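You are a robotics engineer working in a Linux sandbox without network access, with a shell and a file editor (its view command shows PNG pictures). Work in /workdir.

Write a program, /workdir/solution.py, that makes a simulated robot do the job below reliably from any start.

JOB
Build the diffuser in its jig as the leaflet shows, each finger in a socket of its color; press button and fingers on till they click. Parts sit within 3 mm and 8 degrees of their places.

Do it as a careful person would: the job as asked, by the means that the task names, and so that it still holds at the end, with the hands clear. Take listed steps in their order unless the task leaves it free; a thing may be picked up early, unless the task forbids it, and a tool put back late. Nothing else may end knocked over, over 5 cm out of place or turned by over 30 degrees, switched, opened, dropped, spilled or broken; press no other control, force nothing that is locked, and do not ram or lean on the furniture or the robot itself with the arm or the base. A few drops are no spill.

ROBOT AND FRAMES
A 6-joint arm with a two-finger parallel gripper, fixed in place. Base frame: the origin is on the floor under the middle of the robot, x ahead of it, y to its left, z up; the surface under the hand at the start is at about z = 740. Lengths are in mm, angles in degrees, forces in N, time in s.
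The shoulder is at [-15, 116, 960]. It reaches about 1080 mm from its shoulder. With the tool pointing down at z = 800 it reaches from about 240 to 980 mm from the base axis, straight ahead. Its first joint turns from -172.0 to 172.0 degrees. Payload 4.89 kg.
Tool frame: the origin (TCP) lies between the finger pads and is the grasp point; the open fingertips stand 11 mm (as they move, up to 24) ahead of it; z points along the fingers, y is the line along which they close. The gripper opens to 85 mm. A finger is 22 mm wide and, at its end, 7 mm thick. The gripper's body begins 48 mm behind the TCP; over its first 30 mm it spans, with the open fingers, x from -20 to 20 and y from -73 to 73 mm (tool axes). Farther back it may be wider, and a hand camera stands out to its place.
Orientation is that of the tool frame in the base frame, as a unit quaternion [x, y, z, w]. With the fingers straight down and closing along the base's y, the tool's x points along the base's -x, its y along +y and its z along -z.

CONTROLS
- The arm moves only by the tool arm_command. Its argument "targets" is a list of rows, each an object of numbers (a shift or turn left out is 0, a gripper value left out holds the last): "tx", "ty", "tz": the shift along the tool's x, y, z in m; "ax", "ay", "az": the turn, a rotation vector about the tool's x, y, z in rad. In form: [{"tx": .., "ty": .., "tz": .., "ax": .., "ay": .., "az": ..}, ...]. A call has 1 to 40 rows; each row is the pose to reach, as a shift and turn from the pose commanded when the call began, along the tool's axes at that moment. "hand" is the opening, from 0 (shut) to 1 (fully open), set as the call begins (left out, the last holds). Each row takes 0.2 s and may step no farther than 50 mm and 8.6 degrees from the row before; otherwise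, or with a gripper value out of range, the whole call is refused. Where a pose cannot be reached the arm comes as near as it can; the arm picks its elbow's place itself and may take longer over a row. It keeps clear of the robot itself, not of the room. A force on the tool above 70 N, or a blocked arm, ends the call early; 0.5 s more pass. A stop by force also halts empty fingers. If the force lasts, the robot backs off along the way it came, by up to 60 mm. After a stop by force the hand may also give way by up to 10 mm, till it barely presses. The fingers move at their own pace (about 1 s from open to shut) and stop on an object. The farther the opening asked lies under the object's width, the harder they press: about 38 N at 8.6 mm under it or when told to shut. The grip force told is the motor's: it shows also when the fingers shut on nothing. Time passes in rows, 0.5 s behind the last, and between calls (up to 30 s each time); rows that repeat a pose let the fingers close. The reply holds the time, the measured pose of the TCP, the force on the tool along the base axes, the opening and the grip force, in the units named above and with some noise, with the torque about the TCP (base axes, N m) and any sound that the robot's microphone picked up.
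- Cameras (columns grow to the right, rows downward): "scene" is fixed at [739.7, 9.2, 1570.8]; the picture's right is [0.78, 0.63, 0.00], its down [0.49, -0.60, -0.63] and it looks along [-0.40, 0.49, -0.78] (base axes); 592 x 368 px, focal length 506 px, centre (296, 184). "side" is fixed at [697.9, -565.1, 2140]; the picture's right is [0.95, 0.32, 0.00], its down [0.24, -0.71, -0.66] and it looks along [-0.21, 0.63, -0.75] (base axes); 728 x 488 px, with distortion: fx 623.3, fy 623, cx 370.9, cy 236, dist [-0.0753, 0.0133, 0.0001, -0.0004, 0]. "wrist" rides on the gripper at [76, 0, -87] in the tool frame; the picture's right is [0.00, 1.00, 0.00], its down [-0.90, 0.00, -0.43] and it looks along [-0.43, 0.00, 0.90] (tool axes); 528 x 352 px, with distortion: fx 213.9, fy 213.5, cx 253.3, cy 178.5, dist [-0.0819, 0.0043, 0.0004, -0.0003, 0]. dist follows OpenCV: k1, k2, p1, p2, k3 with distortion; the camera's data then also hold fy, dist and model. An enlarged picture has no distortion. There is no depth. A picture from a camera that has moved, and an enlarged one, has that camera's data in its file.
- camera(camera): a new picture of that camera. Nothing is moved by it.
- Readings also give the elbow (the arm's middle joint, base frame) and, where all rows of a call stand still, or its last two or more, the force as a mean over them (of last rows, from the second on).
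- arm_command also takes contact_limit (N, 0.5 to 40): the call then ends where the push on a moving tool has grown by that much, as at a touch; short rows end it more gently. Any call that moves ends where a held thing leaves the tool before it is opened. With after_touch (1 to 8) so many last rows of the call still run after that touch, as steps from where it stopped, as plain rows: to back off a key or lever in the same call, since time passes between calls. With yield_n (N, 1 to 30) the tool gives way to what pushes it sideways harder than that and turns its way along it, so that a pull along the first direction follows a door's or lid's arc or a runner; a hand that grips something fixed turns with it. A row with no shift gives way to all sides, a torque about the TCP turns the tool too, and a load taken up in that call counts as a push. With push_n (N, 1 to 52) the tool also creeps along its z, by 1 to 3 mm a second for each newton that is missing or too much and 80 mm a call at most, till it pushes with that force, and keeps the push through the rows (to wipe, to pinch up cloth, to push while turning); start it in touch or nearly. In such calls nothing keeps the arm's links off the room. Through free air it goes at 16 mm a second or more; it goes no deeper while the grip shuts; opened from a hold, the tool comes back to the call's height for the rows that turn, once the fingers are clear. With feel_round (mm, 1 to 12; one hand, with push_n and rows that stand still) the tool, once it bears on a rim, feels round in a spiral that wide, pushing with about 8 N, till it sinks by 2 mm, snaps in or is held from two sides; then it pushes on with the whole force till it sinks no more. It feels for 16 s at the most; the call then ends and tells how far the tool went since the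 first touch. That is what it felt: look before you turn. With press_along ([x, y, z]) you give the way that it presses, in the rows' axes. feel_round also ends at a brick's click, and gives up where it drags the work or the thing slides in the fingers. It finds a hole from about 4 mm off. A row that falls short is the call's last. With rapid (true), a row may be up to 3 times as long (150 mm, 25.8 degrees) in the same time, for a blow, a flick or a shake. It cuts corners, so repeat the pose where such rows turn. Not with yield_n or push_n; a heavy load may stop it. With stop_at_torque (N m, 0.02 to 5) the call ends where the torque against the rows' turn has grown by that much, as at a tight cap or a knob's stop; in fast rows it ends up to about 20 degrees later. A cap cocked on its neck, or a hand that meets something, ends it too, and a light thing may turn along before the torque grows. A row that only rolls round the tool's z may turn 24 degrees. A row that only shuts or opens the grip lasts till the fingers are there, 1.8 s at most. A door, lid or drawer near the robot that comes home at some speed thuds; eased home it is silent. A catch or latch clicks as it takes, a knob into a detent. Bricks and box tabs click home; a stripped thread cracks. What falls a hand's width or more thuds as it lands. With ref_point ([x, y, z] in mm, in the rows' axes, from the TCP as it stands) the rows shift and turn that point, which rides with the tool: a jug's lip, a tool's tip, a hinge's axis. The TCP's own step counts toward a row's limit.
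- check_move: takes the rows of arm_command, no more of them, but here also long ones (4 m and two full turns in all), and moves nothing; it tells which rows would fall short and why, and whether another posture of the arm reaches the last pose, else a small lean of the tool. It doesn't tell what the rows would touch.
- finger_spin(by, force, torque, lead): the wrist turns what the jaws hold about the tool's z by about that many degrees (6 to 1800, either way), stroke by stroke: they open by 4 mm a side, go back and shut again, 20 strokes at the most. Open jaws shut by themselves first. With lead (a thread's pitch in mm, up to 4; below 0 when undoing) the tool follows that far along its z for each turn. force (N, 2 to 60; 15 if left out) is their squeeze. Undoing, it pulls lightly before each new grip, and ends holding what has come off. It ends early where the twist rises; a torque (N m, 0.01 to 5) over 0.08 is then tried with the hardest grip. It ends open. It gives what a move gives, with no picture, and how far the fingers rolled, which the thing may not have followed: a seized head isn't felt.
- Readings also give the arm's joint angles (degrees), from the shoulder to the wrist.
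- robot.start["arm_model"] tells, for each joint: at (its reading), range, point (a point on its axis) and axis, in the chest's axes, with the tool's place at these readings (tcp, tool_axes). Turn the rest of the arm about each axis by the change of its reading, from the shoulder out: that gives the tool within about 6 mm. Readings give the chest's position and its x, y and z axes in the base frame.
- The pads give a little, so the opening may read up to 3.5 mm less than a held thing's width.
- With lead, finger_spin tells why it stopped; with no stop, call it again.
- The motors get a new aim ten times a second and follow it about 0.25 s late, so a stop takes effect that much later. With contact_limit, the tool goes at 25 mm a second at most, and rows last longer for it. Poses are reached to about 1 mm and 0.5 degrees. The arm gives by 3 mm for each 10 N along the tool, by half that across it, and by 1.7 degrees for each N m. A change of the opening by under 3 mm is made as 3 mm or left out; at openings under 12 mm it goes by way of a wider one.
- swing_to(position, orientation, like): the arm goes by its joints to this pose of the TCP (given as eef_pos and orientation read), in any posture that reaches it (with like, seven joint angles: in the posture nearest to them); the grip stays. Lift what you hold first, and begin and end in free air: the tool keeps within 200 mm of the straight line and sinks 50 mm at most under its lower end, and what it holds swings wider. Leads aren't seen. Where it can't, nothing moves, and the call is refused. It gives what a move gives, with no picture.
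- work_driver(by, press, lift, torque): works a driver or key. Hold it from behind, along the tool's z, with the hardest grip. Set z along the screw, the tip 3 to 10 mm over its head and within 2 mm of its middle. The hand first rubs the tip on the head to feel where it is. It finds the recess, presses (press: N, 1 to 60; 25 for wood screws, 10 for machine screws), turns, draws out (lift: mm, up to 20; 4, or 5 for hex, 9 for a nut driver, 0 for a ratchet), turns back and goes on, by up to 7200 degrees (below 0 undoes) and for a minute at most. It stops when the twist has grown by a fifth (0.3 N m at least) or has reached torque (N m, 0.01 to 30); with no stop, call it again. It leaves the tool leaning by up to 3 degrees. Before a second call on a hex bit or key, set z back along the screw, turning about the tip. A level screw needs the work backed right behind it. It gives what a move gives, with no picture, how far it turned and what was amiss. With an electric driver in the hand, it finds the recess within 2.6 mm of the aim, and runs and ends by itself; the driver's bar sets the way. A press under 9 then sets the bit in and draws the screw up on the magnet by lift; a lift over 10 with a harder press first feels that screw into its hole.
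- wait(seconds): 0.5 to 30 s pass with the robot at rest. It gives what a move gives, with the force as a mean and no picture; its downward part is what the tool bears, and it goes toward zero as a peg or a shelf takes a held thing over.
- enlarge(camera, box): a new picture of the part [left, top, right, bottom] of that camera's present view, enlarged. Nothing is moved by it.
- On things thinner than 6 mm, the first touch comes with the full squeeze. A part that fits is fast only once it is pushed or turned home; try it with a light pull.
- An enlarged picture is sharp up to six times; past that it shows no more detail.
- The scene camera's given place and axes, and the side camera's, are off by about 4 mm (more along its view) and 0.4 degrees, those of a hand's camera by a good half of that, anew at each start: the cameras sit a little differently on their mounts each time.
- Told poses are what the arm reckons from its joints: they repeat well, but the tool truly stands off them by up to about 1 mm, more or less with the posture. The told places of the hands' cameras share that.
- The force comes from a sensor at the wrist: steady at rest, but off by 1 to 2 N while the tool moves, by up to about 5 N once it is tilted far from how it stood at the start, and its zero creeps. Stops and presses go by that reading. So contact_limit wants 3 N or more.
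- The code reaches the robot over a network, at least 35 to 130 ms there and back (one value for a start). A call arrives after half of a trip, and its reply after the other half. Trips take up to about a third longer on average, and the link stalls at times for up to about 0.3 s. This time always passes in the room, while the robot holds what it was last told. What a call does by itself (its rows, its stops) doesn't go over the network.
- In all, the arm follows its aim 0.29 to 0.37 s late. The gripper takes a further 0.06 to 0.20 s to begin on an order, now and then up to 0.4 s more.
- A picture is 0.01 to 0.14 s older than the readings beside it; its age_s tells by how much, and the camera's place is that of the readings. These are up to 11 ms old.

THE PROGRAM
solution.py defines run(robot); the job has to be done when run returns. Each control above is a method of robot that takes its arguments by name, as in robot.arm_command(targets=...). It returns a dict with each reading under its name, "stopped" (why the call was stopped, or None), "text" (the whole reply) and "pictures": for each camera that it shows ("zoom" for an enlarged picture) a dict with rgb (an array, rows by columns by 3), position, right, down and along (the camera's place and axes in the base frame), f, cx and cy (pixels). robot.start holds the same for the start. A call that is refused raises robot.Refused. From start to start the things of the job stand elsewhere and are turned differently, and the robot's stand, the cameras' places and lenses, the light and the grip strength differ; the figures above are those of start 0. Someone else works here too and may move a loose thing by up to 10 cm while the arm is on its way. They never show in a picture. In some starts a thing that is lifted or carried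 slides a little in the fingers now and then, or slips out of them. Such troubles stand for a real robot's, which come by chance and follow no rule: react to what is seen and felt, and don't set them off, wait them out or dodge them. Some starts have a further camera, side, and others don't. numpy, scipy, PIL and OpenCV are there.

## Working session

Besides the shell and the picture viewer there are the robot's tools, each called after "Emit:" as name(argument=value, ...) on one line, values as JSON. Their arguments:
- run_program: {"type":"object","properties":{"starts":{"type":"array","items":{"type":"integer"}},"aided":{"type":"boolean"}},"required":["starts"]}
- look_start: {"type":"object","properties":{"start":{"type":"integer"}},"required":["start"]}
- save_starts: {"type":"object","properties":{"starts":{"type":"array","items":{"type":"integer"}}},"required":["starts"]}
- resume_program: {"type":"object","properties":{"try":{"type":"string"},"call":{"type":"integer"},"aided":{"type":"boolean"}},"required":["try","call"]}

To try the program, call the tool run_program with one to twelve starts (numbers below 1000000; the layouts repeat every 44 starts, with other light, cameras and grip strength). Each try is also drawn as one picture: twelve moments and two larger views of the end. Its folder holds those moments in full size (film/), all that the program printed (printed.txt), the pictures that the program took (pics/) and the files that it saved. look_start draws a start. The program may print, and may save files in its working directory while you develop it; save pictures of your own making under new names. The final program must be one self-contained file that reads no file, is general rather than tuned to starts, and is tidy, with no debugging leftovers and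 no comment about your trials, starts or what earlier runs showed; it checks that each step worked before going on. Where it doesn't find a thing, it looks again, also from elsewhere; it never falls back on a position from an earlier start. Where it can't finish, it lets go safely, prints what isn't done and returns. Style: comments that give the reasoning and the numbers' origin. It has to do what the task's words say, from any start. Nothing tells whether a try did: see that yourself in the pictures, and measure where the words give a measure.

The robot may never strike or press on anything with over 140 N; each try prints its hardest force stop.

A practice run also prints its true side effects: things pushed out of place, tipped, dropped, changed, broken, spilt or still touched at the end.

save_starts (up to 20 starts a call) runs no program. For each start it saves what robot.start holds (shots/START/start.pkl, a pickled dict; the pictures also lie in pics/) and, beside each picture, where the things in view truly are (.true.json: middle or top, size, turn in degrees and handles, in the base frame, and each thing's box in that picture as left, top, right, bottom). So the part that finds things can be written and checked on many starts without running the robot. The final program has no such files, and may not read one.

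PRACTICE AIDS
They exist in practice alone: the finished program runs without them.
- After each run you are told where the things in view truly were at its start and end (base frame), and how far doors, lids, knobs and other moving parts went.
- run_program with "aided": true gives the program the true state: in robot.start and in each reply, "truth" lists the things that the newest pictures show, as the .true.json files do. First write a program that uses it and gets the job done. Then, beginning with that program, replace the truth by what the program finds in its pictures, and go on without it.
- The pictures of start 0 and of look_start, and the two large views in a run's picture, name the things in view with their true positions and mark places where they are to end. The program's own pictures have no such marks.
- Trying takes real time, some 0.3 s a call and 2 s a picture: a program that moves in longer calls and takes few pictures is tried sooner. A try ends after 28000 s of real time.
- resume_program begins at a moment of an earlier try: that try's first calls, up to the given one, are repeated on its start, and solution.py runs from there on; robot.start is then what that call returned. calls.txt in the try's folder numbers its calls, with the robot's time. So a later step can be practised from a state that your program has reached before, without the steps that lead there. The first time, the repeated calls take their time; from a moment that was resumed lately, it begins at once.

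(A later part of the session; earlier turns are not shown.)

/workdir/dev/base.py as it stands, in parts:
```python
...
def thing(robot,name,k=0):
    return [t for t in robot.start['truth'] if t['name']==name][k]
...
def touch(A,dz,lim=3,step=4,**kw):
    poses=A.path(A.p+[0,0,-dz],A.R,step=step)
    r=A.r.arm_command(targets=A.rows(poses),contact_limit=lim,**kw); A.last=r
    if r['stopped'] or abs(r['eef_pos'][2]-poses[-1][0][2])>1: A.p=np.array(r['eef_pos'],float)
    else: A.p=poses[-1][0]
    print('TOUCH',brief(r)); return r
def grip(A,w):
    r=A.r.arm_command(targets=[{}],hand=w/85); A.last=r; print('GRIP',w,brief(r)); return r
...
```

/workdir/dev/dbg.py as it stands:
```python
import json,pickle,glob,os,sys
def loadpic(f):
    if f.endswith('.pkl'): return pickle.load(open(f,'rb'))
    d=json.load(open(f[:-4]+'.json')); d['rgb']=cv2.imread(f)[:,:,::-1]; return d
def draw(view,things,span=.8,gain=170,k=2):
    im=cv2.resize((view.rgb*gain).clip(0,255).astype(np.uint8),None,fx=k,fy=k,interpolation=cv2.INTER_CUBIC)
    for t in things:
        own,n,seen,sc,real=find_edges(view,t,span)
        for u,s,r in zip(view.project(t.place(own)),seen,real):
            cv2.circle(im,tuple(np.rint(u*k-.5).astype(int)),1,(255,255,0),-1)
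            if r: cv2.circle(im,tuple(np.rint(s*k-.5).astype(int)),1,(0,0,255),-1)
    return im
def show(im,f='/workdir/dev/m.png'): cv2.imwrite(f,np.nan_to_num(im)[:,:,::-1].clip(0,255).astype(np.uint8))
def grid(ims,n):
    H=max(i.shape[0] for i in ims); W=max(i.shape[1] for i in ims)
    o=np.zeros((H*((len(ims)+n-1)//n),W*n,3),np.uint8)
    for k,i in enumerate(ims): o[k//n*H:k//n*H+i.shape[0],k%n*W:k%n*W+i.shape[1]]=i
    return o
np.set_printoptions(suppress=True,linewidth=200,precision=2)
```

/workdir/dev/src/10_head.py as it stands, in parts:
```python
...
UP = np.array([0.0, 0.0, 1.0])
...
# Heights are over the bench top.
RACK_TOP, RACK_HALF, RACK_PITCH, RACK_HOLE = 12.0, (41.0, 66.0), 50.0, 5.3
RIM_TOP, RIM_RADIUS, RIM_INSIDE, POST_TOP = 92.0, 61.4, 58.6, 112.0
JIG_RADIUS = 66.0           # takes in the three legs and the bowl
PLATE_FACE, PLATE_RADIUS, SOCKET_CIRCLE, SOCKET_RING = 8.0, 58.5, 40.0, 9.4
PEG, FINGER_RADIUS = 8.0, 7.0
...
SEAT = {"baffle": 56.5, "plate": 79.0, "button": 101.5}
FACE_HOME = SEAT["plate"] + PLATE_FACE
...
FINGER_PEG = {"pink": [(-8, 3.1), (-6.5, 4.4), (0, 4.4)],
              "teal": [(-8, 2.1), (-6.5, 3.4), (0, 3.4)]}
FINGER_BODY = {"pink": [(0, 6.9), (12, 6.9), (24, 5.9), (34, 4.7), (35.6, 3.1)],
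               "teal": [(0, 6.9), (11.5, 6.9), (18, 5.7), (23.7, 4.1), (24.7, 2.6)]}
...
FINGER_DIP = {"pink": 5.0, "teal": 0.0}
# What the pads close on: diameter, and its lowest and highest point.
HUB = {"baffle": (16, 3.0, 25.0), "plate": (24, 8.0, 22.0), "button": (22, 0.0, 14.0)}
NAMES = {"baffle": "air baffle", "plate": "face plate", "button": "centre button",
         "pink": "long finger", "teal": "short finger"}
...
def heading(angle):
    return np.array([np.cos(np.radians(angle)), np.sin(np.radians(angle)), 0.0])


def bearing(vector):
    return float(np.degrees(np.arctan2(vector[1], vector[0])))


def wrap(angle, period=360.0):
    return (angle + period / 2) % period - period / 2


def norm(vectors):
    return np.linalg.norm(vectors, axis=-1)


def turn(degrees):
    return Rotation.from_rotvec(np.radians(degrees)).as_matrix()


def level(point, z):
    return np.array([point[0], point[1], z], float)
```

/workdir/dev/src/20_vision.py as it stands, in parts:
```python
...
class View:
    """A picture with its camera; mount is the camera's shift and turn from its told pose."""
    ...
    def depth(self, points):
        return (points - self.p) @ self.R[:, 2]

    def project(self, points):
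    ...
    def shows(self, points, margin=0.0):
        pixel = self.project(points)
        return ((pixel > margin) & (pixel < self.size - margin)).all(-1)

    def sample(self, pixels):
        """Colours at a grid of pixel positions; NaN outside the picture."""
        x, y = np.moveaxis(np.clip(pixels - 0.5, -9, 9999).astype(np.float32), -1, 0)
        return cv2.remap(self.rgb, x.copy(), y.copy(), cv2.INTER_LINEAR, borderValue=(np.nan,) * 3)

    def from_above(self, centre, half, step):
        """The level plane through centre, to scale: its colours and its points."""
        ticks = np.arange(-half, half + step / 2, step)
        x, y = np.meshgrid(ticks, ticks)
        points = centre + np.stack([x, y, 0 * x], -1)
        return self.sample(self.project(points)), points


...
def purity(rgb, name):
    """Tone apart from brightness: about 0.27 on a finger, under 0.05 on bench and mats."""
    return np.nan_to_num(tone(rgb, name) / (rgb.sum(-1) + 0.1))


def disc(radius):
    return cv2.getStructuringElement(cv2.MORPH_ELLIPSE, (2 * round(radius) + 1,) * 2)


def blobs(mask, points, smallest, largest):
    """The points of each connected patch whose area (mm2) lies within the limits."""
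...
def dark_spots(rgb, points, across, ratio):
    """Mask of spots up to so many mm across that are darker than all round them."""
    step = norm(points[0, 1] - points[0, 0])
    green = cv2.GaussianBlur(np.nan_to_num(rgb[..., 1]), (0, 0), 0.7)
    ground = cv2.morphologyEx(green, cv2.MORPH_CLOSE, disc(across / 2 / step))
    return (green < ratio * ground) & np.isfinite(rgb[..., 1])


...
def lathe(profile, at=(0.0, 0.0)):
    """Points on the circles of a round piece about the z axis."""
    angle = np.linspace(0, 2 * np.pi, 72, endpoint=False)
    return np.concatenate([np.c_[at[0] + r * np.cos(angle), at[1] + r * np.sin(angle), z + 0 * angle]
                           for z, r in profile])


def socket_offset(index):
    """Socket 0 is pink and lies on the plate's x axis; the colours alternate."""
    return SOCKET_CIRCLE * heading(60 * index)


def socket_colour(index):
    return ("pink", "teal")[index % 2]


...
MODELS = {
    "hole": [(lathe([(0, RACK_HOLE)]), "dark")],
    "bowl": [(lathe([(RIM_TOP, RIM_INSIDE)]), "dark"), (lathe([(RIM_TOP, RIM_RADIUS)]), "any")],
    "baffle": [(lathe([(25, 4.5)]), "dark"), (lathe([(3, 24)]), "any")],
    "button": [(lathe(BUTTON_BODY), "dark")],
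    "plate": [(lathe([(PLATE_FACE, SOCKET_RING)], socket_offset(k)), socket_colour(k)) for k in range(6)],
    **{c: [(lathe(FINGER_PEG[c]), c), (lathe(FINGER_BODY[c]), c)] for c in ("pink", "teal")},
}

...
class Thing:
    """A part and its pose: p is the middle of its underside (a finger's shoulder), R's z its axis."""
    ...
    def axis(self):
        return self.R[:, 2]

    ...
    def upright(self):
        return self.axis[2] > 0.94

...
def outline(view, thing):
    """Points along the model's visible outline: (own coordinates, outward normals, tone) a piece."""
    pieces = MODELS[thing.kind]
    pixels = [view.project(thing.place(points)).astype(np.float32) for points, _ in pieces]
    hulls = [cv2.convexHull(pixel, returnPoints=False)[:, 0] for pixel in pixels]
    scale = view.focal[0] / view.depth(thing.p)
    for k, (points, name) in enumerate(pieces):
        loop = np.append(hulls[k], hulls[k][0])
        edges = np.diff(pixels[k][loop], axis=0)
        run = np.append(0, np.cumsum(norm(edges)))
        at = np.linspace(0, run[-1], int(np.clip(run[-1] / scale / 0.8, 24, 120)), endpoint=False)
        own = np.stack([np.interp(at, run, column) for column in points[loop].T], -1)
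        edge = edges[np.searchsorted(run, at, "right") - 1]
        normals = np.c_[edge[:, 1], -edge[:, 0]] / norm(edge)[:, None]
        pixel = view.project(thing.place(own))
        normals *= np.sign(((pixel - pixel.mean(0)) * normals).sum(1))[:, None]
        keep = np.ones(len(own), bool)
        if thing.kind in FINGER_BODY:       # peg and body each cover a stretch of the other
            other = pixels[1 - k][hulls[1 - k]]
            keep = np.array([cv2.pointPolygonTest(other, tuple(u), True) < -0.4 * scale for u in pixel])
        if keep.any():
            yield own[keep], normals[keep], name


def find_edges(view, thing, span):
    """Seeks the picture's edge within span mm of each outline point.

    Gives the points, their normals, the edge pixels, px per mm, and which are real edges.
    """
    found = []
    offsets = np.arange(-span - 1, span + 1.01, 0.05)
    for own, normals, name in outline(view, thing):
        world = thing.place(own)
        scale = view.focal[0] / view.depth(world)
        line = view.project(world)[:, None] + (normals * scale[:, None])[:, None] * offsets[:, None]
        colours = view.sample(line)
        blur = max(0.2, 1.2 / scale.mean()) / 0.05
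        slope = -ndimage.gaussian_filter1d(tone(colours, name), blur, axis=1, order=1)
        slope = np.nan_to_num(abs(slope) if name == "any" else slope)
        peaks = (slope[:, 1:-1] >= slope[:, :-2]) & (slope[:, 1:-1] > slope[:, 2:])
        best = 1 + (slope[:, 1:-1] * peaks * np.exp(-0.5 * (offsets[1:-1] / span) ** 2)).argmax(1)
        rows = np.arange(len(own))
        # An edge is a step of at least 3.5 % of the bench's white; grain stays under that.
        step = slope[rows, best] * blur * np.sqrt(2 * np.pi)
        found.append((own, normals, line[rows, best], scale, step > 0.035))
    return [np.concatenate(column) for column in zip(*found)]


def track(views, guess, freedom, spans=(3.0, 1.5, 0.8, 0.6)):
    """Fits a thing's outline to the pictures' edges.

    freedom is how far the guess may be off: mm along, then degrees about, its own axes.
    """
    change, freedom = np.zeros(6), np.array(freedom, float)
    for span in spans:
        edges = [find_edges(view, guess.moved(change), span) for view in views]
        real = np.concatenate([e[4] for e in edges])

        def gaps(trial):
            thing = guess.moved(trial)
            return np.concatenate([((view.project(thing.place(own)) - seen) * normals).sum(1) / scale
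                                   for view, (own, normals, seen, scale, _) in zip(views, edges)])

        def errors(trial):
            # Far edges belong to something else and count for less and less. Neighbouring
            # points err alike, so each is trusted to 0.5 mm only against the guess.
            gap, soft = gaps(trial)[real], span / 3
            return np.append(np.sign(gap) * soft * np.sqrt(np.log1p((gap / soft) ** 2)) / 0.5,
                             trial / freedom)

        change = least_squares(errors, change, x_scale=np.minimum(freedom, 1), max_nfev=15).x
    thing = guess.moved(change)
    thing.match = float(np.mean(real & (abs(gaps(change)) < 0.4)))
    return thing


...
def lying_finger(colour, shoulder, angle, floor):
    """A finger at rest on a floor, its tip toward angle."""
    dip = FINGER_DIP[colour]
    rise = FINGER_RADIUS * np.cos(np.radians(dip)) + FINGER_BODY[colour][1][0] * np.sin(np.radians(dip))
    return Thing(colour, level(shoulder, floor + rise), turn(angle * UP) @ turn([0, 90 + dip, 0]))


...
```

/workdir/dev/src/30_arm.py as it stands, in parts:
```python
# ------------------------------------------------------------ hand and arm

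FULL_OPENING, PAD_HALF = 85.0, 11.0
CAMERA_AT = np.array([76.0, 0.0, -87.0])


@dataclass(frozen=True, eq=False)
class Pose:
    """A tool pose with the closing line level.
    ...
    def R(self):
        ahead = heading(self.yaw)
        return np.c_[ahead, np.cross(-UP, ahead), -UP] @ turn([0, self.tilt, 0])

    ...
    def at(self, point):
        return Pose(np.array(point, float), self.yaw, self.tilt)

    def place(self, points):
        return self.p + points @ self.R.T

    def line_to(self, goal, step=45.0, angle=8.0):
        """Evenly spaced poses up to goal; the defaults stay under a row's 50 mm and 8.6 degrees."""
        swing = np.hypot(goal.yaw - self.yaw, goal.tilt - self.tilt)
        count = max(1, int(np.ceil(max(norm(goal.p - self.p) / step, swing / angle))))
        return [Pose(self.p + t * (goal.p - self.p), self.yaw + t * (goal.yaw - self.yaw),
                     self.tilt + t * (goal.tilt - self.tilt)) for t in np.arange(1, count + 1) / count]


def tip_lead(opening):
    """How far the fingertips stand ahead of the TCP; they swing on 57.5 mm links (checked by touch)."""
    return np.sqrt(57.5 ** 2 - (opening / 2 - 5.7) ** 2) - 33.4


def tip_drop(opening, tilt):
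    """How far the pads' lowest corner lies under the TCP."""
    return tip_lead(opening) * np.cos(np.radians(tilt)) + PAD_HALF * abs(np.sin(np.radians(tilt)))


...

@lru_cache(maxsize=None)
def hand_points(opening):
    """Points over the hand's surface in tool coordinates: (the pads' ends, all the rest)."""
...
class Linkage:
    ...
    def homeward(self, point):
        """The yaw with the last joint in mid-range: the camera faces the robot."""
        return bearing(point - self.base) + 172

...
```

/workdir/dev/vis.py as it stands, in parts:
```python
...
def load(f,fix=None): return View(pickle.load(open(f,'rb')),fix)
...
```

View /workdir/dev/m.png

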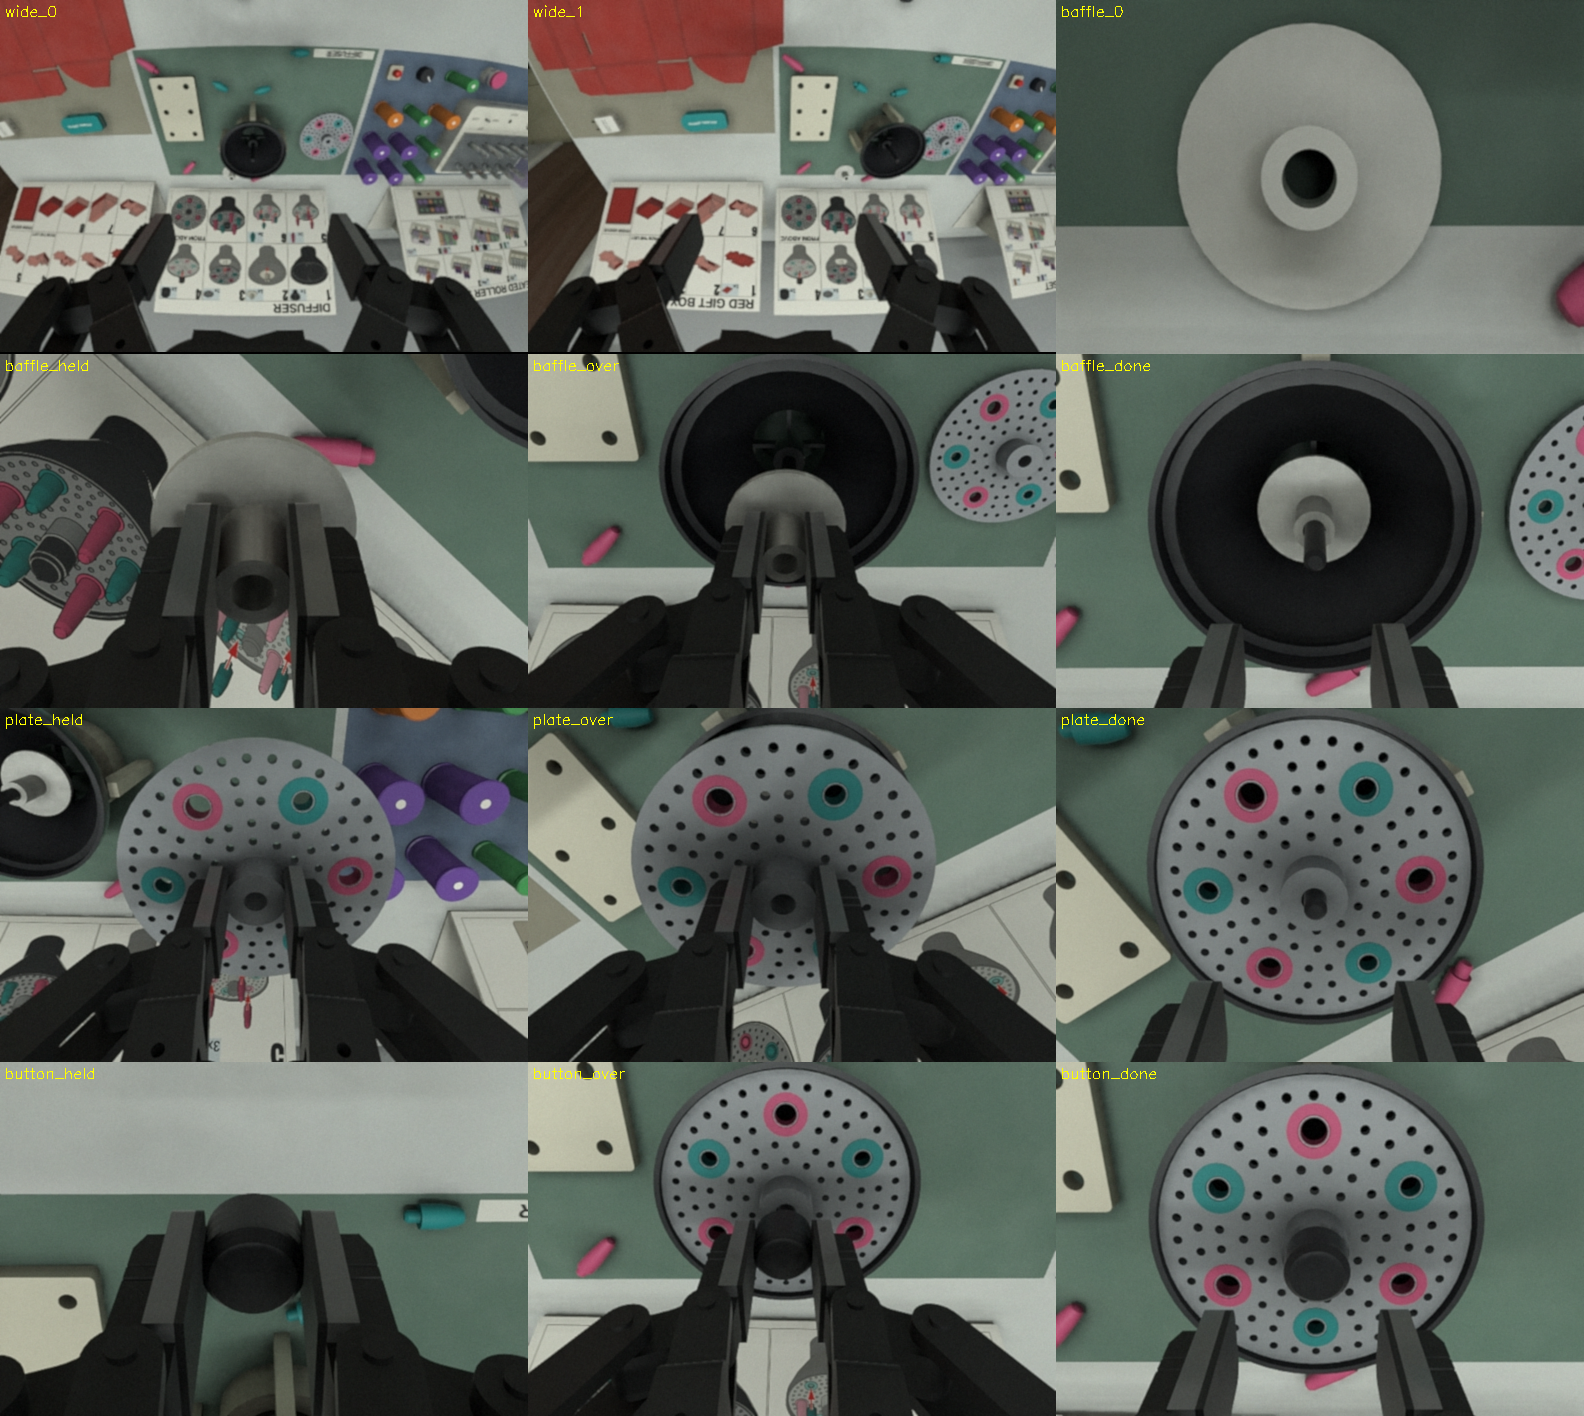

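```bash
cd /workdir/dev; cat > t2.py <<'E'
exec(''.join(open(f).read() for f in ('src/10_head.py','src/20_vision.py','src/30_arm.py','dbg.py')))
for i in range(20):
    s=pickle.load(open(f'../shots/{i}/start.pkl','rb')); w=s['pictures']['wrist']; v=View(w); R=Rotation.from_quat(s['orientation']).as_matrix()
    print(i,s['eef_pos'],s['orientation'],(v.p-s['eef_pos'])@R,(R.T@v.R)[:,2].round(3),v.size,v.focal,v.centre,list(s['pictures']),s['chest position'])
v=View(loadpic('../runs/006_start7/wide_0.pkl'),np.load('fix7.npy'))
B=np.array([491.4,590.4,0]);U,V=heading(-45),heading(45)
for n,P in (('rack',level(B+151*U-50*V,752)),('white',level(B-200*V,740)),('white2',level(B+100*U-200*V,740)),('mat',level(B-60*U-130*V,740))):
    print(n,np.nanmedian(v.from_above(P,15,1)[0],(0,1)))
print(s['text'] if 'text' in s else s.keys())
E
python3 t2.py
```

```text
0 [309.4, 319.1, 1128.3] [0.0, 1.0, 0.0, 0.0] [ 74.9   1.1 -87. ] [-0.43 -0.    0.9 ] [528 352] [213.9 213.5] [253.3 178.5] ['scene', 'wrist', 'side'] [-0.0, 0.0, 960.0]
1 [250.6, 556.5, 1133.4] [0.0, 1.0, 0.0, 0.0] [ 76.8  -0.7 -86.7] [-0.43 -0.    0.9 ] [528 352] [213.9 213.5] [253.3 178.5] ['scene', 'wrist', 'side'] [-0.1, 0.1, 960.1]
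2 [355.9, 354.3, 1074.2] [-0.001, 1.0, -0.001, 0.002] [ 75.06  -1.92 -87.  ] [-0.43 -0.    0.9 ] [528 352] [213.9 213.5] [253.3 178.5] ['scene', 'wrist', 'side'] [0.0, -0.0, 960.0]
3 [291.0, 521.6, 1092.5] [-0.001, 1.0, 0.001, 0.001] [ 76.02   1.63 -87.25] [-0.43  0.    0.9 ] [528 352] [213.9 213.5] [253.3 178.5] ['scene', 'wrist', 'side'] [-0.0, 0.0, 959.9]
4 [229.9, 449.7, 1114.9] [0.001, 1.0, 0.0, 0.0] [ 74.1   -1.15 -87.1 ] [-0.43 -0.    0.9 ] [528 352] [213.9 213.5] [253.3 178.5] ['scene', 'wrist', 'side'] [0.1, -0.1, 959.9]
5 [197.2, 601.1, 1067.1] [0.0, 1.0, 0.0, 0.0] [ 76.7   1.  -86.9] [-0.43 -0.    0.9 ] [528 352] [213.9 213.5] [253.3 178.5] ['scene', 'wrist', 'side'] [-0.1, 0.1, 960.0]
6 [306.6, 506.0, 1093.5] [0.0, 1.0, 0.0, 0.0] [ 75.6   1.2 -87.1] [-0.43 -0.    0.9 ] [528 352] [213.9 213.5] [253.3 178.5] ['scene', 'wrist', 'side'] [-0.0, -0.0, 960.0]
7 [237.0, 541.9, 1085.5] [0.0, 1.0, 0.0, 0.0] [ 75.1  -1.7 -87.1] [-0.43  0.    0.9 ] [528 352] [213.9 213.5] [253.3 178.5] ['scene', 'wrist', 'side'] [-0.0, 0.1, 960.2]
8 [633.9, 118.0, 1113.7] [-0.001, 1.0, 0.0, -0.001] [ 77.97   0.16 -87.14] [-0.43 -0.    0.9 ] [528 352] [213.9 213.5] [253.3 178.5] ['scene', 'wrist', 'side'] [-0.0, -0.1, 960.1]
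9 [541.9, 142.7, 1055.7] [0.0, 1.0, 0.002, 0.0] [ 77.3   -1.05 -87.2 ] [-0.43 -0.    0.9 ] [528 352] [213.9 213.5] [253.3 178.5] ['scene', 'wrist', 'side'] [-0.1, -0.0, 960.1]
10 [497.5, 237.0, 1130.8] [0.0, 1.0, 0.0, 0.001] [ 74.83   1.6  -86.85] [-0.43 -0.    0.9 ] [528 352] [213.9 213.5] [253.3 178.5] ['scene', 'wrist', 'side'] [-0.1, -0.0, 960.0]
11 [94.8, 615.5, 1025.1] [0.0, 1.0, 0.0, 0.0] [ 74.6   0.5 -87. ] [-0.43 -0.    0.9 ] [528 352] [213.9 213.5] [253.3 178.5] ['scene', 'wrist', 'side'] [0.1, 0.0, 960.1]
12 [329.5, 501.0, 1101.6] [0.0, 1.0, 0.0, 0.001] [ 74.33   0.2  -86.95] [-0.43 -0.    0.9 ] [528 352] [213.9 213.5] [253.3 178.5] ['scene', 'wrist', 'side'] [0.0, -0.0, 959.9]
13 [582.8, 32.5, 1123.7] [0.0, 1.0, 0.0, 0.0] [ 74.2   1.2 -87. ] [-0.43  0.    0.9 ] [528 352] [213.9 213.5] [253.3 178.5] ['scene', 'wrist', 'side'] [0.1, 0.1, 960.2]
14 [203.7, 424.3, 1087.2] [0.0, 1.0, 0.0, 0.0] [ 75.3  -1.7 -87. ] [-0.43 -0.    0.9 ] [528 352] [213.9 213.5] [253.3 178.5] ['scene', 'wrist', 'side'] [0.2, -0.2, 959.9]
15 [111.2, 427.4, 1078.9] [0.0, 1.0, 0.0, 0.0] [ 77.5  -0.4 -87. ] [-0.43 -0.    0.9 ] [528 352] [213.9 213.5] [253.3 178.5] ['scene', 'wrist', 'side'] [0.1, -0.1, 960.0]
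16 [614.4, 54.2, 1049.5] [0.0, 1.0, 0.0, 0.0] [ 74.5  -0.7 -87. ] [-0.43  0.    0.9 ] [528 352] [213.9 213.5] [253.3 178.5] ['scene', 'wrist', 'side'] [-0.1, -0.0, 960.0]
17 [498.7, 261.3, 1024.9] [0.001, 1.0, 0.0, 0.0] [ 75.5    0.95 -87.1 ] [-0.43  0.    0.9 ] [528 352] [213.9 213.5] [253.3 178.5] ['scene', 'wrist', 'side'] [0.0, 0.2, 960.0]
18 [486.4, 354.3, 1089.9] [0.0, 1.0, 0.0, 0.0] [ 74.3   0.1 -87.3] [-0.43  0.    0.9 ] [528 352] [213.9 213.5] [253.3 178.5] ['scene', 'wrist', 'side'] [0.0, 0.1, 960.0]
19 [-60.4, 540.8, 1046.7] [0.0, 1.0, 0.001, 0.0] [ 74.9    1.87 -86.8 ] [-0.43 -0.    0.9 ] [528 352] [213.9 213.5] [253.3 178.5] ['scene', 'wrist', 'side'] [0.1, 0.1, 960.1]
rack [179.16 179.87 159.56]
white [157.91 163.38 156.84]
white2 [160.21 166.34 159.3 ]
mat [ 87.02 107.17  94.71]
time: 0.0
eef_pos: [-60.4, 540.8, 1046.7]
orientation: [0.0, 1.0, 0.001, 0.0]
contact_force: [0.0, 0.0, 0.0]
moment: [0.0, 0.0, 0.0]
gripper_width: 85.2
finger_force: 0.1
joint angles: [88.6, 7.6, 0.0, 96.1, 103.8, 90.0, 88.6]
elbow: [54.2, 57.1, 1380.9]
chest position: [0.1, 0.1, 960.1]
chest axes: [[1.0, 0.0, 0.0], [0.0, 1.0, 0.0], [0.0, 0.0, 1.0]]
```

```bash
cd /workdir/dev; python3 - <<'E'
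import re
p='src/10_head.py'; s=open(p).read()
s=s.replace('''RACK_TOP, RACK_HALF, RACK_PITCH, RACK_HOLE = 12.0, (41.0, 66.0), 50.0, 5.3
''','''RACK_TOP, RACK_HALF, RACK_HOLE = 12.0, np.array([41.0, 66.0]), 5.3
RACK_HOLES = np.array([(x, y, RACK_TOP) for y in (-50, 0, 50) for x in (25, -25)])
''')
s=s.replace('''# What the pads close on: diameter, and its lowest and highest point.
HUB = {"baffle": (16, 3.0, 25.0), "plate": (24, 8.0, 22.0), "button": (22, 0.0, 14.0)}
''','''FINGER_TOP = {colour: body[-1][0] for colour, body in FINGER_BODY.items()}
FINGERS = ("pink", "teal")
# What the pads close on in an upright part: its width, how low they may go (3 to 4 mm
# over the flange or floor), and the height of its middle.
HUB = {"baffle": (16, 7.0, 14.0), "plate": (24, 11.0, 16.0), "button": (22, 3.5, 9.0),
       "pink": (14, 3.0, 8.0), "teal": (14, 3.0, 8.0)}
# Things as obstacles: tubes about their axis, as (bottom, top, inner radius, outer radius).
SOLIDS = {"bowl": [(0, SEAT["plate"], 0, JIG_RADIUS), (0, RIM_TOP, RIM_INSIDE, JIG_RADIUS), (0, POST_TOP, 0, 4)],
          "baffle": [(0, 3, 0, 24), (3, 25, 0, 8)],
          "plate": [(0, PLATE_FACE, 0, PLATE_RADIUS), (PLATE_FACE, 22, 0, 12)],
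          "button": [(0, 17.4, 0, 11)],
          **{c: [(-PEG, 0, 0, FINGER_PEG[c][-1][1]), (0, FINGER_TOP[c], 0, FINGER_RADIUS)] for c in FINGERS}}
''')
open(p,'w').write(s)

p='src/20_vision.py'; s=open(p).read()
s=s.replace('''    def from_above(self''','''    def blank(self, points):
        """Takes what lies behind a convex body out of the picture."""
        hull = cv2.convexHull(np.rint(np.clip(self.project(points), -5e3, 5e3)).astype(np.int32))
        self.rgb[cv2.fillConvexPoly(np.zeros(self.rgb.shape[:2], np.uint8), hull, 1) > 0] = np.nan

    def from_above(self''')
s=s.replace('''    "baffle": [(lathe([(25, 4.5)]), "dark"), (lathe([(3, 24)]), "any")],''','''    "baffle": [(lathe([(25, 4.5)]), "dark"), (lathe([(3, 24)]), "any")],''')
s=s.replace('''for c in ("pink", "teal")},
}''','''for c in FINGERS},
}''')
s=s.replace('''        return self.p + points @ self.R.T


def outline''','''        return self.p + points @ self.R.T

    def own(self, points):
        """Points in its own coordinates."""
        return (points - self.p) @ self.R

    def carried_by(self, tool):
        """From the tool's coordinates to the room's."""
        return Thing(self.kind, tool.place(self.p), tool.R @ self.R, self.match)

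    def seen_from(self, tool):
        """From the room's coordinates to the tool's."""
        return Thing(self.kind, tool.own(self.p), tool.R.T @ self.R, self.match)


def outline''')
s=s.replace('''        if thing.kind in FINGER_BODY:  ''','''        if thing.kind in FINGERS:       ''').replace("FINGERS:            #","FINGERS:           #")
s=s.replace('''    Gives the points, their normals, the edge pixels, px per mm, and which are real edges.''','''    Gives the points, their normals, the edge pixels, px per mm, which are real edges,
    and which are in sight at all.''')
s=s.replace('''        slope = np.nan_to_num(abs(slope) if name == "any" else slope)
''','''        in_sight = np.isfinite(slope[:, len(offsets) // 2])
        slope = np.nan_to_num(abs(slope) if name == "any" else slope)
''')
s=s.replace("found.append((own, normals, line[rows, best], scale, step > 0.035))","found.append((own, normals, line[rows, best], scale, in_sight & (step > 0.035), in_sight))")
s=s.replace('''        real = np.concatenate([e[4] for e in edges])
''','''        real, in_sight = (np.concatenate([e[k] for e in edges]) for k in (4, 5))
''')
s=s.replace("for view, (own, normals, seen, scale, _) in zip(views, edges)","for view, (own, normals, seen, scale, _, _) in zip(views, edges)")
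s=s.replace('''    thing.match = float(np.mean(real & (abs(gaps(change)) < 0.4)))''','''    thing.match = float(np.sum(real & (abs(gaps(change)) < 0.4)) / max(in_sight.sum(), len(real) / 4))''')
i=s.index('@lru_cache(maxsize=None)\ndef finger_stencil')
s=s[:i].rstrip()+'\n'
open(p,'w').write(s)
s=open('dbg.py').read().replace("own,n,seen,sc,real=find","own,n,seen,sc,real,_=find").replace("(view.rgb*gain)","(np.nan_to_num(view.rgb)*gain)"); open('dbg.py','w').write(s)
E
cat > src/25_spotting.py <<'E'


# ------------------------------------------------- spotting things from afar

def spot_rack(view, table, robot_at):
    """The rack, a 2 x 3 grid of holes in a board paler than its mat, or None."""
    middle = view.p + view.R[:, 2] * (table + RACK_TOP - view.p[2]) / view.R[2, 2]
    step = max(0.8, 0.7 * view.depth(middle) / view.focal[0])
    rgb, points = view.from_above(middle, 400 * step, step)
    spots = np.reshape([patch.mean(0) for patch in blobs(dark_spots(rgb, points, 24, 0.75), points, 35, 260)], (-1, 3))
    board = np.array([(x, y, RACK_TOP) for x in (-33, 0, 33) for y in (-60, -25, 25, 60)])
    around = np.array([(x, y, 0) for x in (-56, 0, 56) for y in (-82, -25, 25, 82) if x or abs(y) > 80])
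    best, best_score = None, 0.0
    for a, b in zip(*np.nonzero(abs(norm(spots[:, None] - spots) - 50) < 4)):
        R = turn((bearing(spots[b] - spots[a]) - 90) * UP)
        if R[:, 1] @ (spots[a] - robot_at) < 0:     # its y axis is the one that leads away from the robot
            continue
        for hole in RACK_HOLES[:4]:
            rack = Thing("rack", spots[a] - R @ hole, R)
            gaps = norm(rack.place(RACK_HOLES)[:, None] - spots)
            hits = gaps.min(1) < 5
            if hits.sum() < 4:                      # fingers may stand in a hole or two
                continue
            pale, dim = (np.nan_to_num(view.sample(view.project(rack.place(grid))[None])[0, :, 1])
                         for grid in (board, around))
            contrast = np.percentile(pale, 20) / (np.median(dim) + 1e-3)
            score = hits.sum() + min(contrast, 2)
            if contrast > 1.25 and score > best_score:
                seen, own = spots[gaps.argmin(1)][hits], RACK_HOLES[hits]
                twist = np.sum(((seen - seen.mean(0)) @ [1, 1j, 0]) * np.conj((own - own.mean(0)) @ [1, 1j, 0]))
                R_fit = turn(np.degrees(np.angle(twist)) * UP)
                best, best_score = Thing("rack", seen.mean(0) - R_fit @ own.mean(0), R_fit), score
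    return best


def spot_plates(rgb, points, floor):
    """Plates, by their ring of pink and teal sockets 40 mm apart."""
    rings = {colour: np.reshape([patch.mean(0) for patch in blobs(purity(rgb, colour) > 0.1, points, 70, 340)], (-1, 3))
             for colour in FINGERS}
    found = []
    for pink in rings["pink"]:
        for teal in rings["teal"][abs(norm(rings["teal"] - pink) - SOCKET_CIRCLE) < 4]:
            for side in (120, -120):
                angle = bearing(teal - pink) + side
                plate = Thing("plate", level(pink - SOCKET_CIRCLE * heading(angle), floor), turn(angle * UP))
                hits = sum(norm((rings[socket_colour(k)] - plate.place(socket_offset(k)))[:, :2]).min() < 6
                           for k in range(6))
                if hits >= 4 and all(norm(other.p - plate.p) > 30 for other in found):
                    found.append(plate)
    return found


@lru_cache(maxsize=None)
def finger_stencil(colour, angle):
    """A lying finger from above at 1 px a mm, shoulder in the middle: positive on it, negative round it."""
    shape = np.zeros((81, 81), np.uint8)
    finger = lying_finger(colour, np.zeros(3), angle, 0.0)
    for points, _ in MODELS[colour]:
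        corners = np.rint((finger.place(points)[:, :2] + 40) * 16).astype(np.int32)
        cv2.fillConvexPoly(shape, cv2.convexHull(corners), 1, shift=4)
    border = cv2.dilate(shape, disc(3)) - shape
    return ((shape - 0.6 * border) / shape.sum()).astype(np.float32)


def spot_fingers(rgb, points, colour, floor):
    """Lying fingers in a top view at 1 px a mm. A patch may hold several that touch."""
    labels, _ = ndimage.label(purity(rgb, colour) > 0.12)
    found = []
    for number, window in enumerate(ndimage.find_objects(labels), 1):
        window = tuple(slice(max(side.start - 5, 0), side.stop + 5) for side in window)
        mask, places = (labels[window] == number).astype(np.float32), points[window]
        while 150 < mask.sum() < 1900:      # from half a short finger to three long ones
            scores = [cv2.filter2D(mask, -1, finger_stencil(colour, angle), borderType=cv2.BORDER_CONSTANT)
                      for angle in range(0, 360, 10)]
            k, row, column = np.unravel_index(np.argmax(scores), np.shape(scores))
            if scores[k][row, column] < 0.55:
                break
            found.append(lying_finger(colour, places[row, column], 10 * k, floor))
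            mask[distance_to(found[-1], places) < 2] = 0
    return found


def spot_standing_fingers(view, holes):
    """Fingers that stand in these holes: their colour shows all along the axis."""
    found = []
    for hole in holes:
        for colour in FINGERS:
            pixels = view.project(hole + np.linspace(0, FINGER_TOP[colour], 8)[:, None] * UP)
            if np.mean(purity(view.sample(pixels[None]), colour) > 0.12) > 0.8:
                found.append(Thing(colour, hole, np.eye(3)))
    return found


def spot_round(rgb, points, kind, floor):
    """The black button, or the baffle by its bore (64 mm2) in a pale hub."""
    across, ratio, smallest, largest = {"button": (40, 0.55, 300, 750), "baffle": (13, 0.5, 30, 100)}[kind]
    colourless = np.maximum(purity(rgb, "pink"), purity(rgb, "teal")) < 0.12
    if kind == "baffle":
        colourless = ndimage.binary_erosion(colourless, disc(4))
    return [Thing(kind, level(patch.mean(0), floor), np.eye(3))
            for patch in blobs(dark_spots(rgb, points, across, ratio) & colourless, points, smallest, largest)
            if norm(patch - patch.mean(0)).max() < 1.6 * np.sqrt(len(patch) / np.pi)]


def box_distance(excess):
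    """Signed distance from a box, given by how much points exceed it along each axis."""
    return norm(np.maximum(excess, 0)) + np.minimum(excess.max(-1), 0)


def distance_to(thing, points):
    own = thing.own(points)
    r, z = norm(own[..., :2]), own[..., 2]
    return np.min([box_distance(np.stack([np.maximum(r - outer, inner - r) if inner else r - outer,
                                          np.maximum(bottom - z, z - top)], -1))
                   for bottom, top, inner, outer in SOLIDS[thing.kind]], axis=0)


def solid_points(thing):
    return thing.place(lathe([(z, outer) for bottom, top, _, outer in SOLIDS[thing.kind] for z in (bottom, top)])[::3])
E
cat > src/40_bench.py <<'E'


# --------------------------------------------------------------- the bench

# The station's frame lies under the jig: x to the right, y away from the robot.
JIG_FROM_RACK = np.array([-151.0, 50.0, 0.0])
# What the hand keeps off, as corners of boxes: the rack, then the neighbours' work
# (hair rollers and their taller heater on the left, a folding brush on the right).
KEEP_OFF = [((110, -116, -99), (192, 16, RACK_TOP)), ((-900, -165, -99), (-243, 200, 68)),
            ((-900, -165, -99), (-415, 200, 140)), ((315, -70, -99), (425, 5, 24))]
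# The leaflets stand behind the mat and lean back by 35 degrees.
LEAFLET_FOOT, LEAFLET_LEAN, LEAFLET_TOP = 142.0, np.radians(35), 275.0
# Where parts are sought: between the neighbours, from the bench's edge to the leaflets.
PARTS_LOW, PARTS_HIGH = np.array([-240.0, -430.0]), np.array([420.0, 165.0])
TALLEST = 140.0


class Bench:
    """What stands where, and how much room that leaves."""

    def __init__(self, rack):
        self.rack = rack
        self.table = float(rack.p[2])
        self.station = Thing("station", rack.place(JIG_FROM_RACK), rack.R)
        self.bowl = Thing("bowl", self.station.p, rack.R)
        self.loose, self.built = [], []

    @property
    def holes(self):
        return self.rack.place(RACK_HOLES)

    def fitted(self, kind):
        return [part for part in self.built if part.kind == kind]

    def room(self, points, ignore=None):
        """The least distance from points to anything but the bench top."""
        own = self.station.own(points)
        foot = max([LEAFLET_FOOT] + [min(self.station.own(part.p)[1] + 15, 170) for part in self.loose])
        slope = (foot - own[:, 1]) * np.cos(LEAFLET_LEAN) + own[:, 2] * np.sin(LEAFLET_LEAN)
        gaps = [np.maximum(slope, own[:, 2] - LEAFLET_TOP).min()]
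        near = own[:, 2] < max(TALLEST + 30, own[:, 2].min() + 30)
        own, points = own[near], points[near]
        gaps += [box_distance(np.maximum(low - own, own - high)).min() for low, high in KEEP_OFF]
        gaps += [distance_to(thing, points).min() for thing in [self.bowl] + self.built + self.loose
                 if thing is not ignore]
        return min(gaps)

    def behind_jig(self, eye, points):
        """Which points the jig, or what is built on it, hides from an eye."""
        rim = [(height, JIG_RADIUS + 2) for height in (25, 50, 72, RIM_TOP)]
        hidden = np.zeros(points.shape[:-1], bool)
        for height, radius in rim + [(108, 49), (FACE_HOME + FINGER_TOP["pink"], 47)] * (len(self.built) > 3):
            share = (self.table + height - points[..., 2:]) / (eye[2] - points[..., 2:])
            hidden |= norm((points + share * (eye - points) - self.bowl.p)[..., :2]) < radius
        return hidden

    def in_sight(self, view, points):
        """Which points of the search area a picture shows; the fingertips cut in under its middle."""
        local, own = (points - view.p) @ view.R, self.station.own(points)[..., :2]
        return (view.shows(points) & (local[..., 1] < TIP_LINE * local[..., 2])
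                & ((own > PARTS_LOW) & (own < PARTS_HIGH)).all(-1) & ~self.behind_jig(view.p, points))

    def spot(self, view, centre, half):
        """Rough poses of the loose parts in a picture."""
        def top_view(height):
            rgb, points = view.from_above(level(centre, self.table + height), half, 1.0)
            rgb[~self.in_sight(view, points)] = np.nan
            return rgb, points

        low = top_view(FINGER_RADIUS)
        plates = spot_plates(*low, self.table)
        standing = spot_standing_fingers(view, self.holes[self.in_sight(view, self.holes)])
        others = [part for colour in FINGERS for part in spot_fingers(*low, colour, self.table)]
        others += spot_round(*low, "button", self.table) + spot_round(*top_view(25), "baffle", self.table)
        # Sockets, bores and the rack's holes look like small parts of their own.
        others = [part for part in others
                  if all(norm((part.p - plate.p)[:2]) > PLATE_RADIUS for plate in plates)
                  and (abs(self.rack.own(part.p)[:2]) > RACK_HALF).any()]
        return [part for part in plates + standing + others
                if part.kind in FINGERS or not self.fitted(part.kind)]

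    def update(self, view, centre, half):
        """Replaces what was known of the part of the bench that the picture shows."""
        found = self.spot(view, centre, half)

        def outdated(part):
            points = solid_points(part)
            return (self.in_sight(view, points).all() and (abs(points - centre)[:, :2] < half).all()
                    or any(new.kind == part.kind and distance_to(new, middle_of(part)) < 3 for new in found))

        self.loose = [part for part in self.loose if not outdated(part)] + found


def middle_of(part):
    """A point in the thick of a part."""
    return part.place(UP * {"pink": 13.0, "teal": 8.0, "baffle": 12.0, "plate": 8.0, "button": 8.0}[part.kind])
E
cat > src/50_planner.py <<'E'


# ------------------------------------------------------------ planning poses

WRIST_RADIUS = 68.0
# Room that is ample, that will just do, and that is kept while travelling fast.
AMPLE, SCANT, TRAVEL = 7.0, 2.5, 14.0
# A TCP this high over the bench takes any part over the built diffuser.
CRUISE = 180.0
# The lean for taking a lying finger; the other 50 degrees are swung out at the rack.
# More would bring the camera down on the bench.
UPEND = -40.0


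@dataclass(eq=False)
class Grip:
    """A tool pose at a part, the width held there, and the opening to come with."""
    pose: Pose
    width: float
    opening: float


class Planner:
    """Chooses poses and routes that are in reach and clear of everything known."""

    def __init__(self, linkage, bench):
        self.linkage, self.bench = linkage, bench

    def pose(self, point, yaw, tilt=0.0):
        """With the yaw unwrapped into the last joint's range."""
        home = self.linkage.homeward(point)
        return Pose(np.array(point, float), home + wrap(yaw - home), tilt)

    def margin(self, pose, opening, load=None, ignore=None):
        """The room round hand, wrist and load (in tool coordinates); -inf if out of reach."""
        wrist = self.linkage.wrist(pose)
        if wrist is None:
            return -np.inf
        pads, rest = (pose.place(points) for points in hand_points(round(opening)))
        # The pads work 1 mm over a floor on purpose, so only what stands beside them counts.
        points = [rest, pads + AMPLE / 2 * UP]
        if load is not None:
            points.append(pose.place(solid_points(load)))
        return min(self.bench.room(np.concatenate(points), ignore), rest[:, 2].min() - self.bench.table + AMPLE / 2,
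                   self.bench.room(wrist, ignore) - WRIST_RADIUS, wrist[:, 2].min() - self.bench.table - WRIST_RADIUS)

    def working_margin(self, pose, opening, ignore=None):
        """Nothing overhangs, so the way down to a clear pose is clear; its top must be in reach too."""
        if self.linkage.wrist(pose.at(level(pose.p, self.bench.table + CRUISE))) is None:
            return -np.inf
        return self.margin(pose, opening, ignore=ignore)

    @staticmethod
    def choose(options, margin_of, least=SCANT):
        """The first option with ample room, else the roomiest that will do, else None."""
        best = None
        for option in options:
            margin = margin_of(option)
            if margin >= AMPLE:
                return option
            if margin > least + 0.5 * (best is not None):
                best, least = option, margin
        return best

    def choose_grip(self, grips, part, least=SCANT):
        return self.choose(grips, lambda grip: self.working_margin(grip.pose, grip.opening, part), least)

    def route(self, start, goal, opening, load=None):
        """Corners of the lowest clear way: up, across and down, else by way of easier reach."""
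        def inward(pose):
            spoke = level(pose.p - self.linkage.base, 0)
            return Pose(pose.p - spoke * max(0.0, 1 - 700 / norm(spoke)), pose.yaw)

        for detour in (False, True):
            for height in self.bench.table + np.arange(60, 331, 30):
                first, last = (pose.at(level(pose.p, max(pose.p[2], height))) for pose in (start, goal))
                corners = [first] + [inward(first), inward(last)] * detour + [last]
                if all(self.margin(pose, opening, load) >= TRAVEL
                       for a, b in zip([first] + corners, corners) for pose in a.line_to(b, 20, 6)[::-1]):
                    return corners + [goal]
        return None

    def gaze(self, target, distance, yaw, tilt=0.0, aim=0.15):
        """The pose that has target before the camera; aim 0.15 is the middle of its free view."""
        pose = self.pose(target, yaw, tilt)
        return self.pose(target - pose.R @ (CAMERA_AT + distance * np.array([-aim, 0, 1]) / np.hypot(aim, 1)), yaw, tilt)

    def lookout(self, target, distance, radius, opening, yaw, load=None):
        """A pose to see a patch from as steeply as may be, past the jig, with little turning from yaw."""
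        patch = target + lathe([(0, radius)])[::6]
        on_jig = norm((target - self.bench.bowl.p)[:2]) < RIM_RADIUS
        options = []
        for turned in range(-165, 166, 15):
            for tilt in (0, 10, -10, 20, -20, 30, -30):
                for farther in (0, 40):
                    pose = self.gaze(target, distance + farther, yaw + turned, tilt)
                    eye = pose.place(CAMERA_AT)
                    hidden = 0 if on_jig else self.bench.behind_jig(eye, patch).mean()
                    slant = np.degrees(np.arccos((eye - target)[2] / norm(eye - target)))
                    options.append((300 * hidden + max(slant, 9) + 0.3 * abs(tilt) + 0.1 * abs(pose.yaw - yaw)
                                    + 0.2 * farther, pose))
        return next((pose for _, pose in sorted(options, key=lambda option: option[0])
                     if self.margin(pose, opening, load) >= TRAVEL and self.working_margin(pose, opening) > 0), None)

    def upright_grip(self, part, yaw, tilt):
        """Round the hub of a standing part, with the pads' middle line crossing its axis."""
        width, low, middle = HUB[part.kind]
        pose = self.pose(part.p, yaw, tilt)
        ahead = (low + tip_drop(width, tilt) - middle) / np.cos(np.radians(tilt))
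        return Grip(pose.at(part.p + middle * UP - ahead * pose.R[:, 2]), width, width + 11)

    def upright_grips(self, part, tilts=(0, -12, 12, -24, 24)):
        home = self.linkage.homeward(part.p)
        return (self.upright_grip(part, home + turned, tilt) for tilt in tilts
                for turned in sorted(range(-150, 151, 15), key=abs))

    def floor_grip(self, point, floor, yaw, tilt, width, opening):
        """The pads' low corner 1 mm over the floor, and point in the middle of what they cover at its height."""
        sine, cosine = abs(np.sin(np.radians(tilt))), np.cos(np.radians(tilt))
        rise = point[2] - floor - 1
        inset = min(PAD_HALF, rise / max(2 * sine, 1e-6))
        on_pad = np.array([-np.sign(tilt) * (PAD_HALF - inset), 0, tip_lead(width) - (rise - inset * sine) / cosine])
        pose = self.pose(point, yaw, tilt)
        return Grip(pose.at(point - pose.R @ on_pad), width, opening)

    def upending_grips(self, finger):
        """Leaning over the tip. The pads cover the thick end and leave 5 mm of peg free below them."""
        floor, tip = floor_under(finger), bearing(finger.axis)
        lean = UPEND - 0.4 * FINGER_DIP[finger.kind]
        return (self.floor_grip(finger.place(13 * UP), floor, tip, lean, 14, opening) for opening in (25, 21))

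    def shifting_grips(self, finger):
        """Near upright grips that only serve to lay a finger elsewhere.

        Taken askew, it turns into line as the pads close; it can also be taken by its ends.
        """
        floor, tip = floor_under(finger), bearing(finger.axis)
        length = PEG + FINGER_TOP[finger.kind]
        for askew in (0, None, 20, -20, 35, -35):
            for tilt in (0, -15, 15, -30, 30):
                for side in (0, 180):
                    if askew is None:
                        yield self.floor_grip(finger.place((length / 2 - PEG) * UP), floor, tip + side + 90, tilt,
                                              length, length + 10)
                        continue
                    across = 14 / np.cos(np.radians(askew)) + 2 * PAD_HALF * np.tan(np.radians(abs(askew)))
                    for along, spare in ((8, 10), (12, 7), (4, 7)):
                        yield self.floor_grip(finger.place(along * UP), floor, tip + side + askew, tilt,
                                              14, across + spare)

    def holding(self, held, point, yaw, tilt):
        """The pose that brings a held part's origin to point."""
        pose = self.pose(point, yaw, tilt)
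        return pose.at(point - pose.R @ held.p)

    def free_spots(self, part):
        """Open places on the bench before the jig, the nearest first."""
        spots = [self.bench.station.place(np.array([x, y, 0.0])) for x in range(-160, 161, 40)
                 for y in range(-130, -331, -40)]
        need = 40 + SOLIDS[part.kind][0][3]
        return sorted((spot for spot in spots if self.bench.room(spot[None] + 5 * UP) > need),
                      key=lambda spot: norm(spot - self.bench.station.place(np.array([0, -210.0, 0]))))


def floor_under(finger):
    return finger.p[2] - lying_finger(finger.kind, finger.p, 0, 0.0).p[2]


def upright_tilt(held):
    """The hand's tilt at which a held part stands upright."""
    return float(np.degrees(np.arctan2(held.axis[0], -held.axis[2])))
E
python3 - <<'E'
p='/workdir/dev/src/30_arm.py'; s=open(p).read()
s=s.replace('''CAMERA_AT = np.array([76.0, 0.0, -87.0])
''','''CAMERA_AT = np.array([76.0, 0.0, -87.0])
TIP_LINE = 0.06     # the fingertips show from 3.5 degrees under the camera's axis on
''')
s=s.replace("# ------------------------------------------------------------ hand and arm","\n\n# ------------------------------------------------------------ hand and arm",1) if not s.startswith('\n') else s
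open(p,'w').write(s.rstrip()+'\n')
p='/workdir/dev/src/10_head.py'; s=open(p).read(); open(p,'w').write(s.rstrip()+'\n')
p='/workdir/dev/src/20_vision.py'; s=open(p).read(); open(p,'w').write('\n\n'+s.strip()+'\n')
E
cat > load.py <<'E'
import glob
for _f in sorted(glob.glob('/workdir/dev/src/*.py'))+['/workdir/dev/dbg.py']: exec(compile(open(_f).read(),_f,'exec'))
import time
def truth_of(i):
    th={}
    for f in glob.glob(f'/workdir/shots/{i}/pics/*.true.json'):
        for t in json.load(open(f))['things']: th[(t['name'],tuple(t['centre']))]=t
    return list(th.values())
KIND={v:k for k,v in NAMES.items()}; KIND['center button']='button'
def true_thing(t):
    k=KIND[t['name']]; c=np.array(t['centre'],float)
    if k in FINGERS:
        mid=(FINGER_TOP[k]-8)/2
        if t['tilt']<30: return Thing(k,c-mid*UP,np.eye(3))
        a=t['yaw']+TIPOFF; return lying_finger(k,c-mid*heading(a),a,740.)
    return Thing(k,level(c,740),turn((t['yaw']+30)*UP))
TIPOFF=0
def bowl_of(th):
    for n,o in (('diffuser bowl',[0,0,0]),('lamp lens',[277,-97,0]),('red gift box lid flap',[6,333,0])):
        for t in th:
            if t['name']==n: return level(np.array(t['centre'])+o,740)
E
cat > t3.py <<'E'
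exec(open('/workdir/dev/load.py').read())
for i in range(20):
    s=pickle.load(open(f'../shots/{i}/start.pkl','rb')); th=truth_of(i); B=bowl_of(th); out=[]
    for n,p in s['pictures'].items():
        t0=time.time(); r=spot_rack(View(p),740.,np.zeros(3))
        out.append(f"{n}:"+('-' if r is None else f"{(r.place(JIG_FROM_RACK)-B)[:2].round()} {bearing(r.R[:,0]):.0f}")+f' {time.time()-t0:.1f}s')
    print(i,B,out)
E
python3 t3.py
```

```text
0 [456. 555. 740.] ['scene:[ 1. -7.] -45 0.1s', 'wrist:[2. 3.] -45 0.1s', 'side:[ 1. -5.] -45 0.1s']
1 [526. 555. 740.] ['scene:[5. 8.] -45 0.1s', 'wrist:[-3.  3.] -45 0.1s', 'side:- 0.1s']
2 [456. 696. 740.] ['scene:[-10.  -1.] -45 0.1s', 'wrist:[-4. -1.] -45 0.1s', 'side:[1. 1.] -45 0.1s']
3 [456. 555. 740.] ['scene:[  6. -13.] -45 0.1s', 'wrist:[1. 3.] -45 0.1s', 'side:[1. 5.] -45 0.1s']Traceback (most recent call last):
  File "/workdir/dev/t3.py", line 6, in <module>
    out.append(f"{n}:"+('-' if r is None else f"{(r.place(JIG_FROM_RACK)-B)[:2].round()} {bearing(r.R[:,0]):.0f}")+f' {time.time()-t0:.1f}s')
                                                  ~~~~~~~~~~~~~~~~~~~~~~^~
TypeError: unsupported operand type(s) for -: 'float' and 'NoneType'
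```

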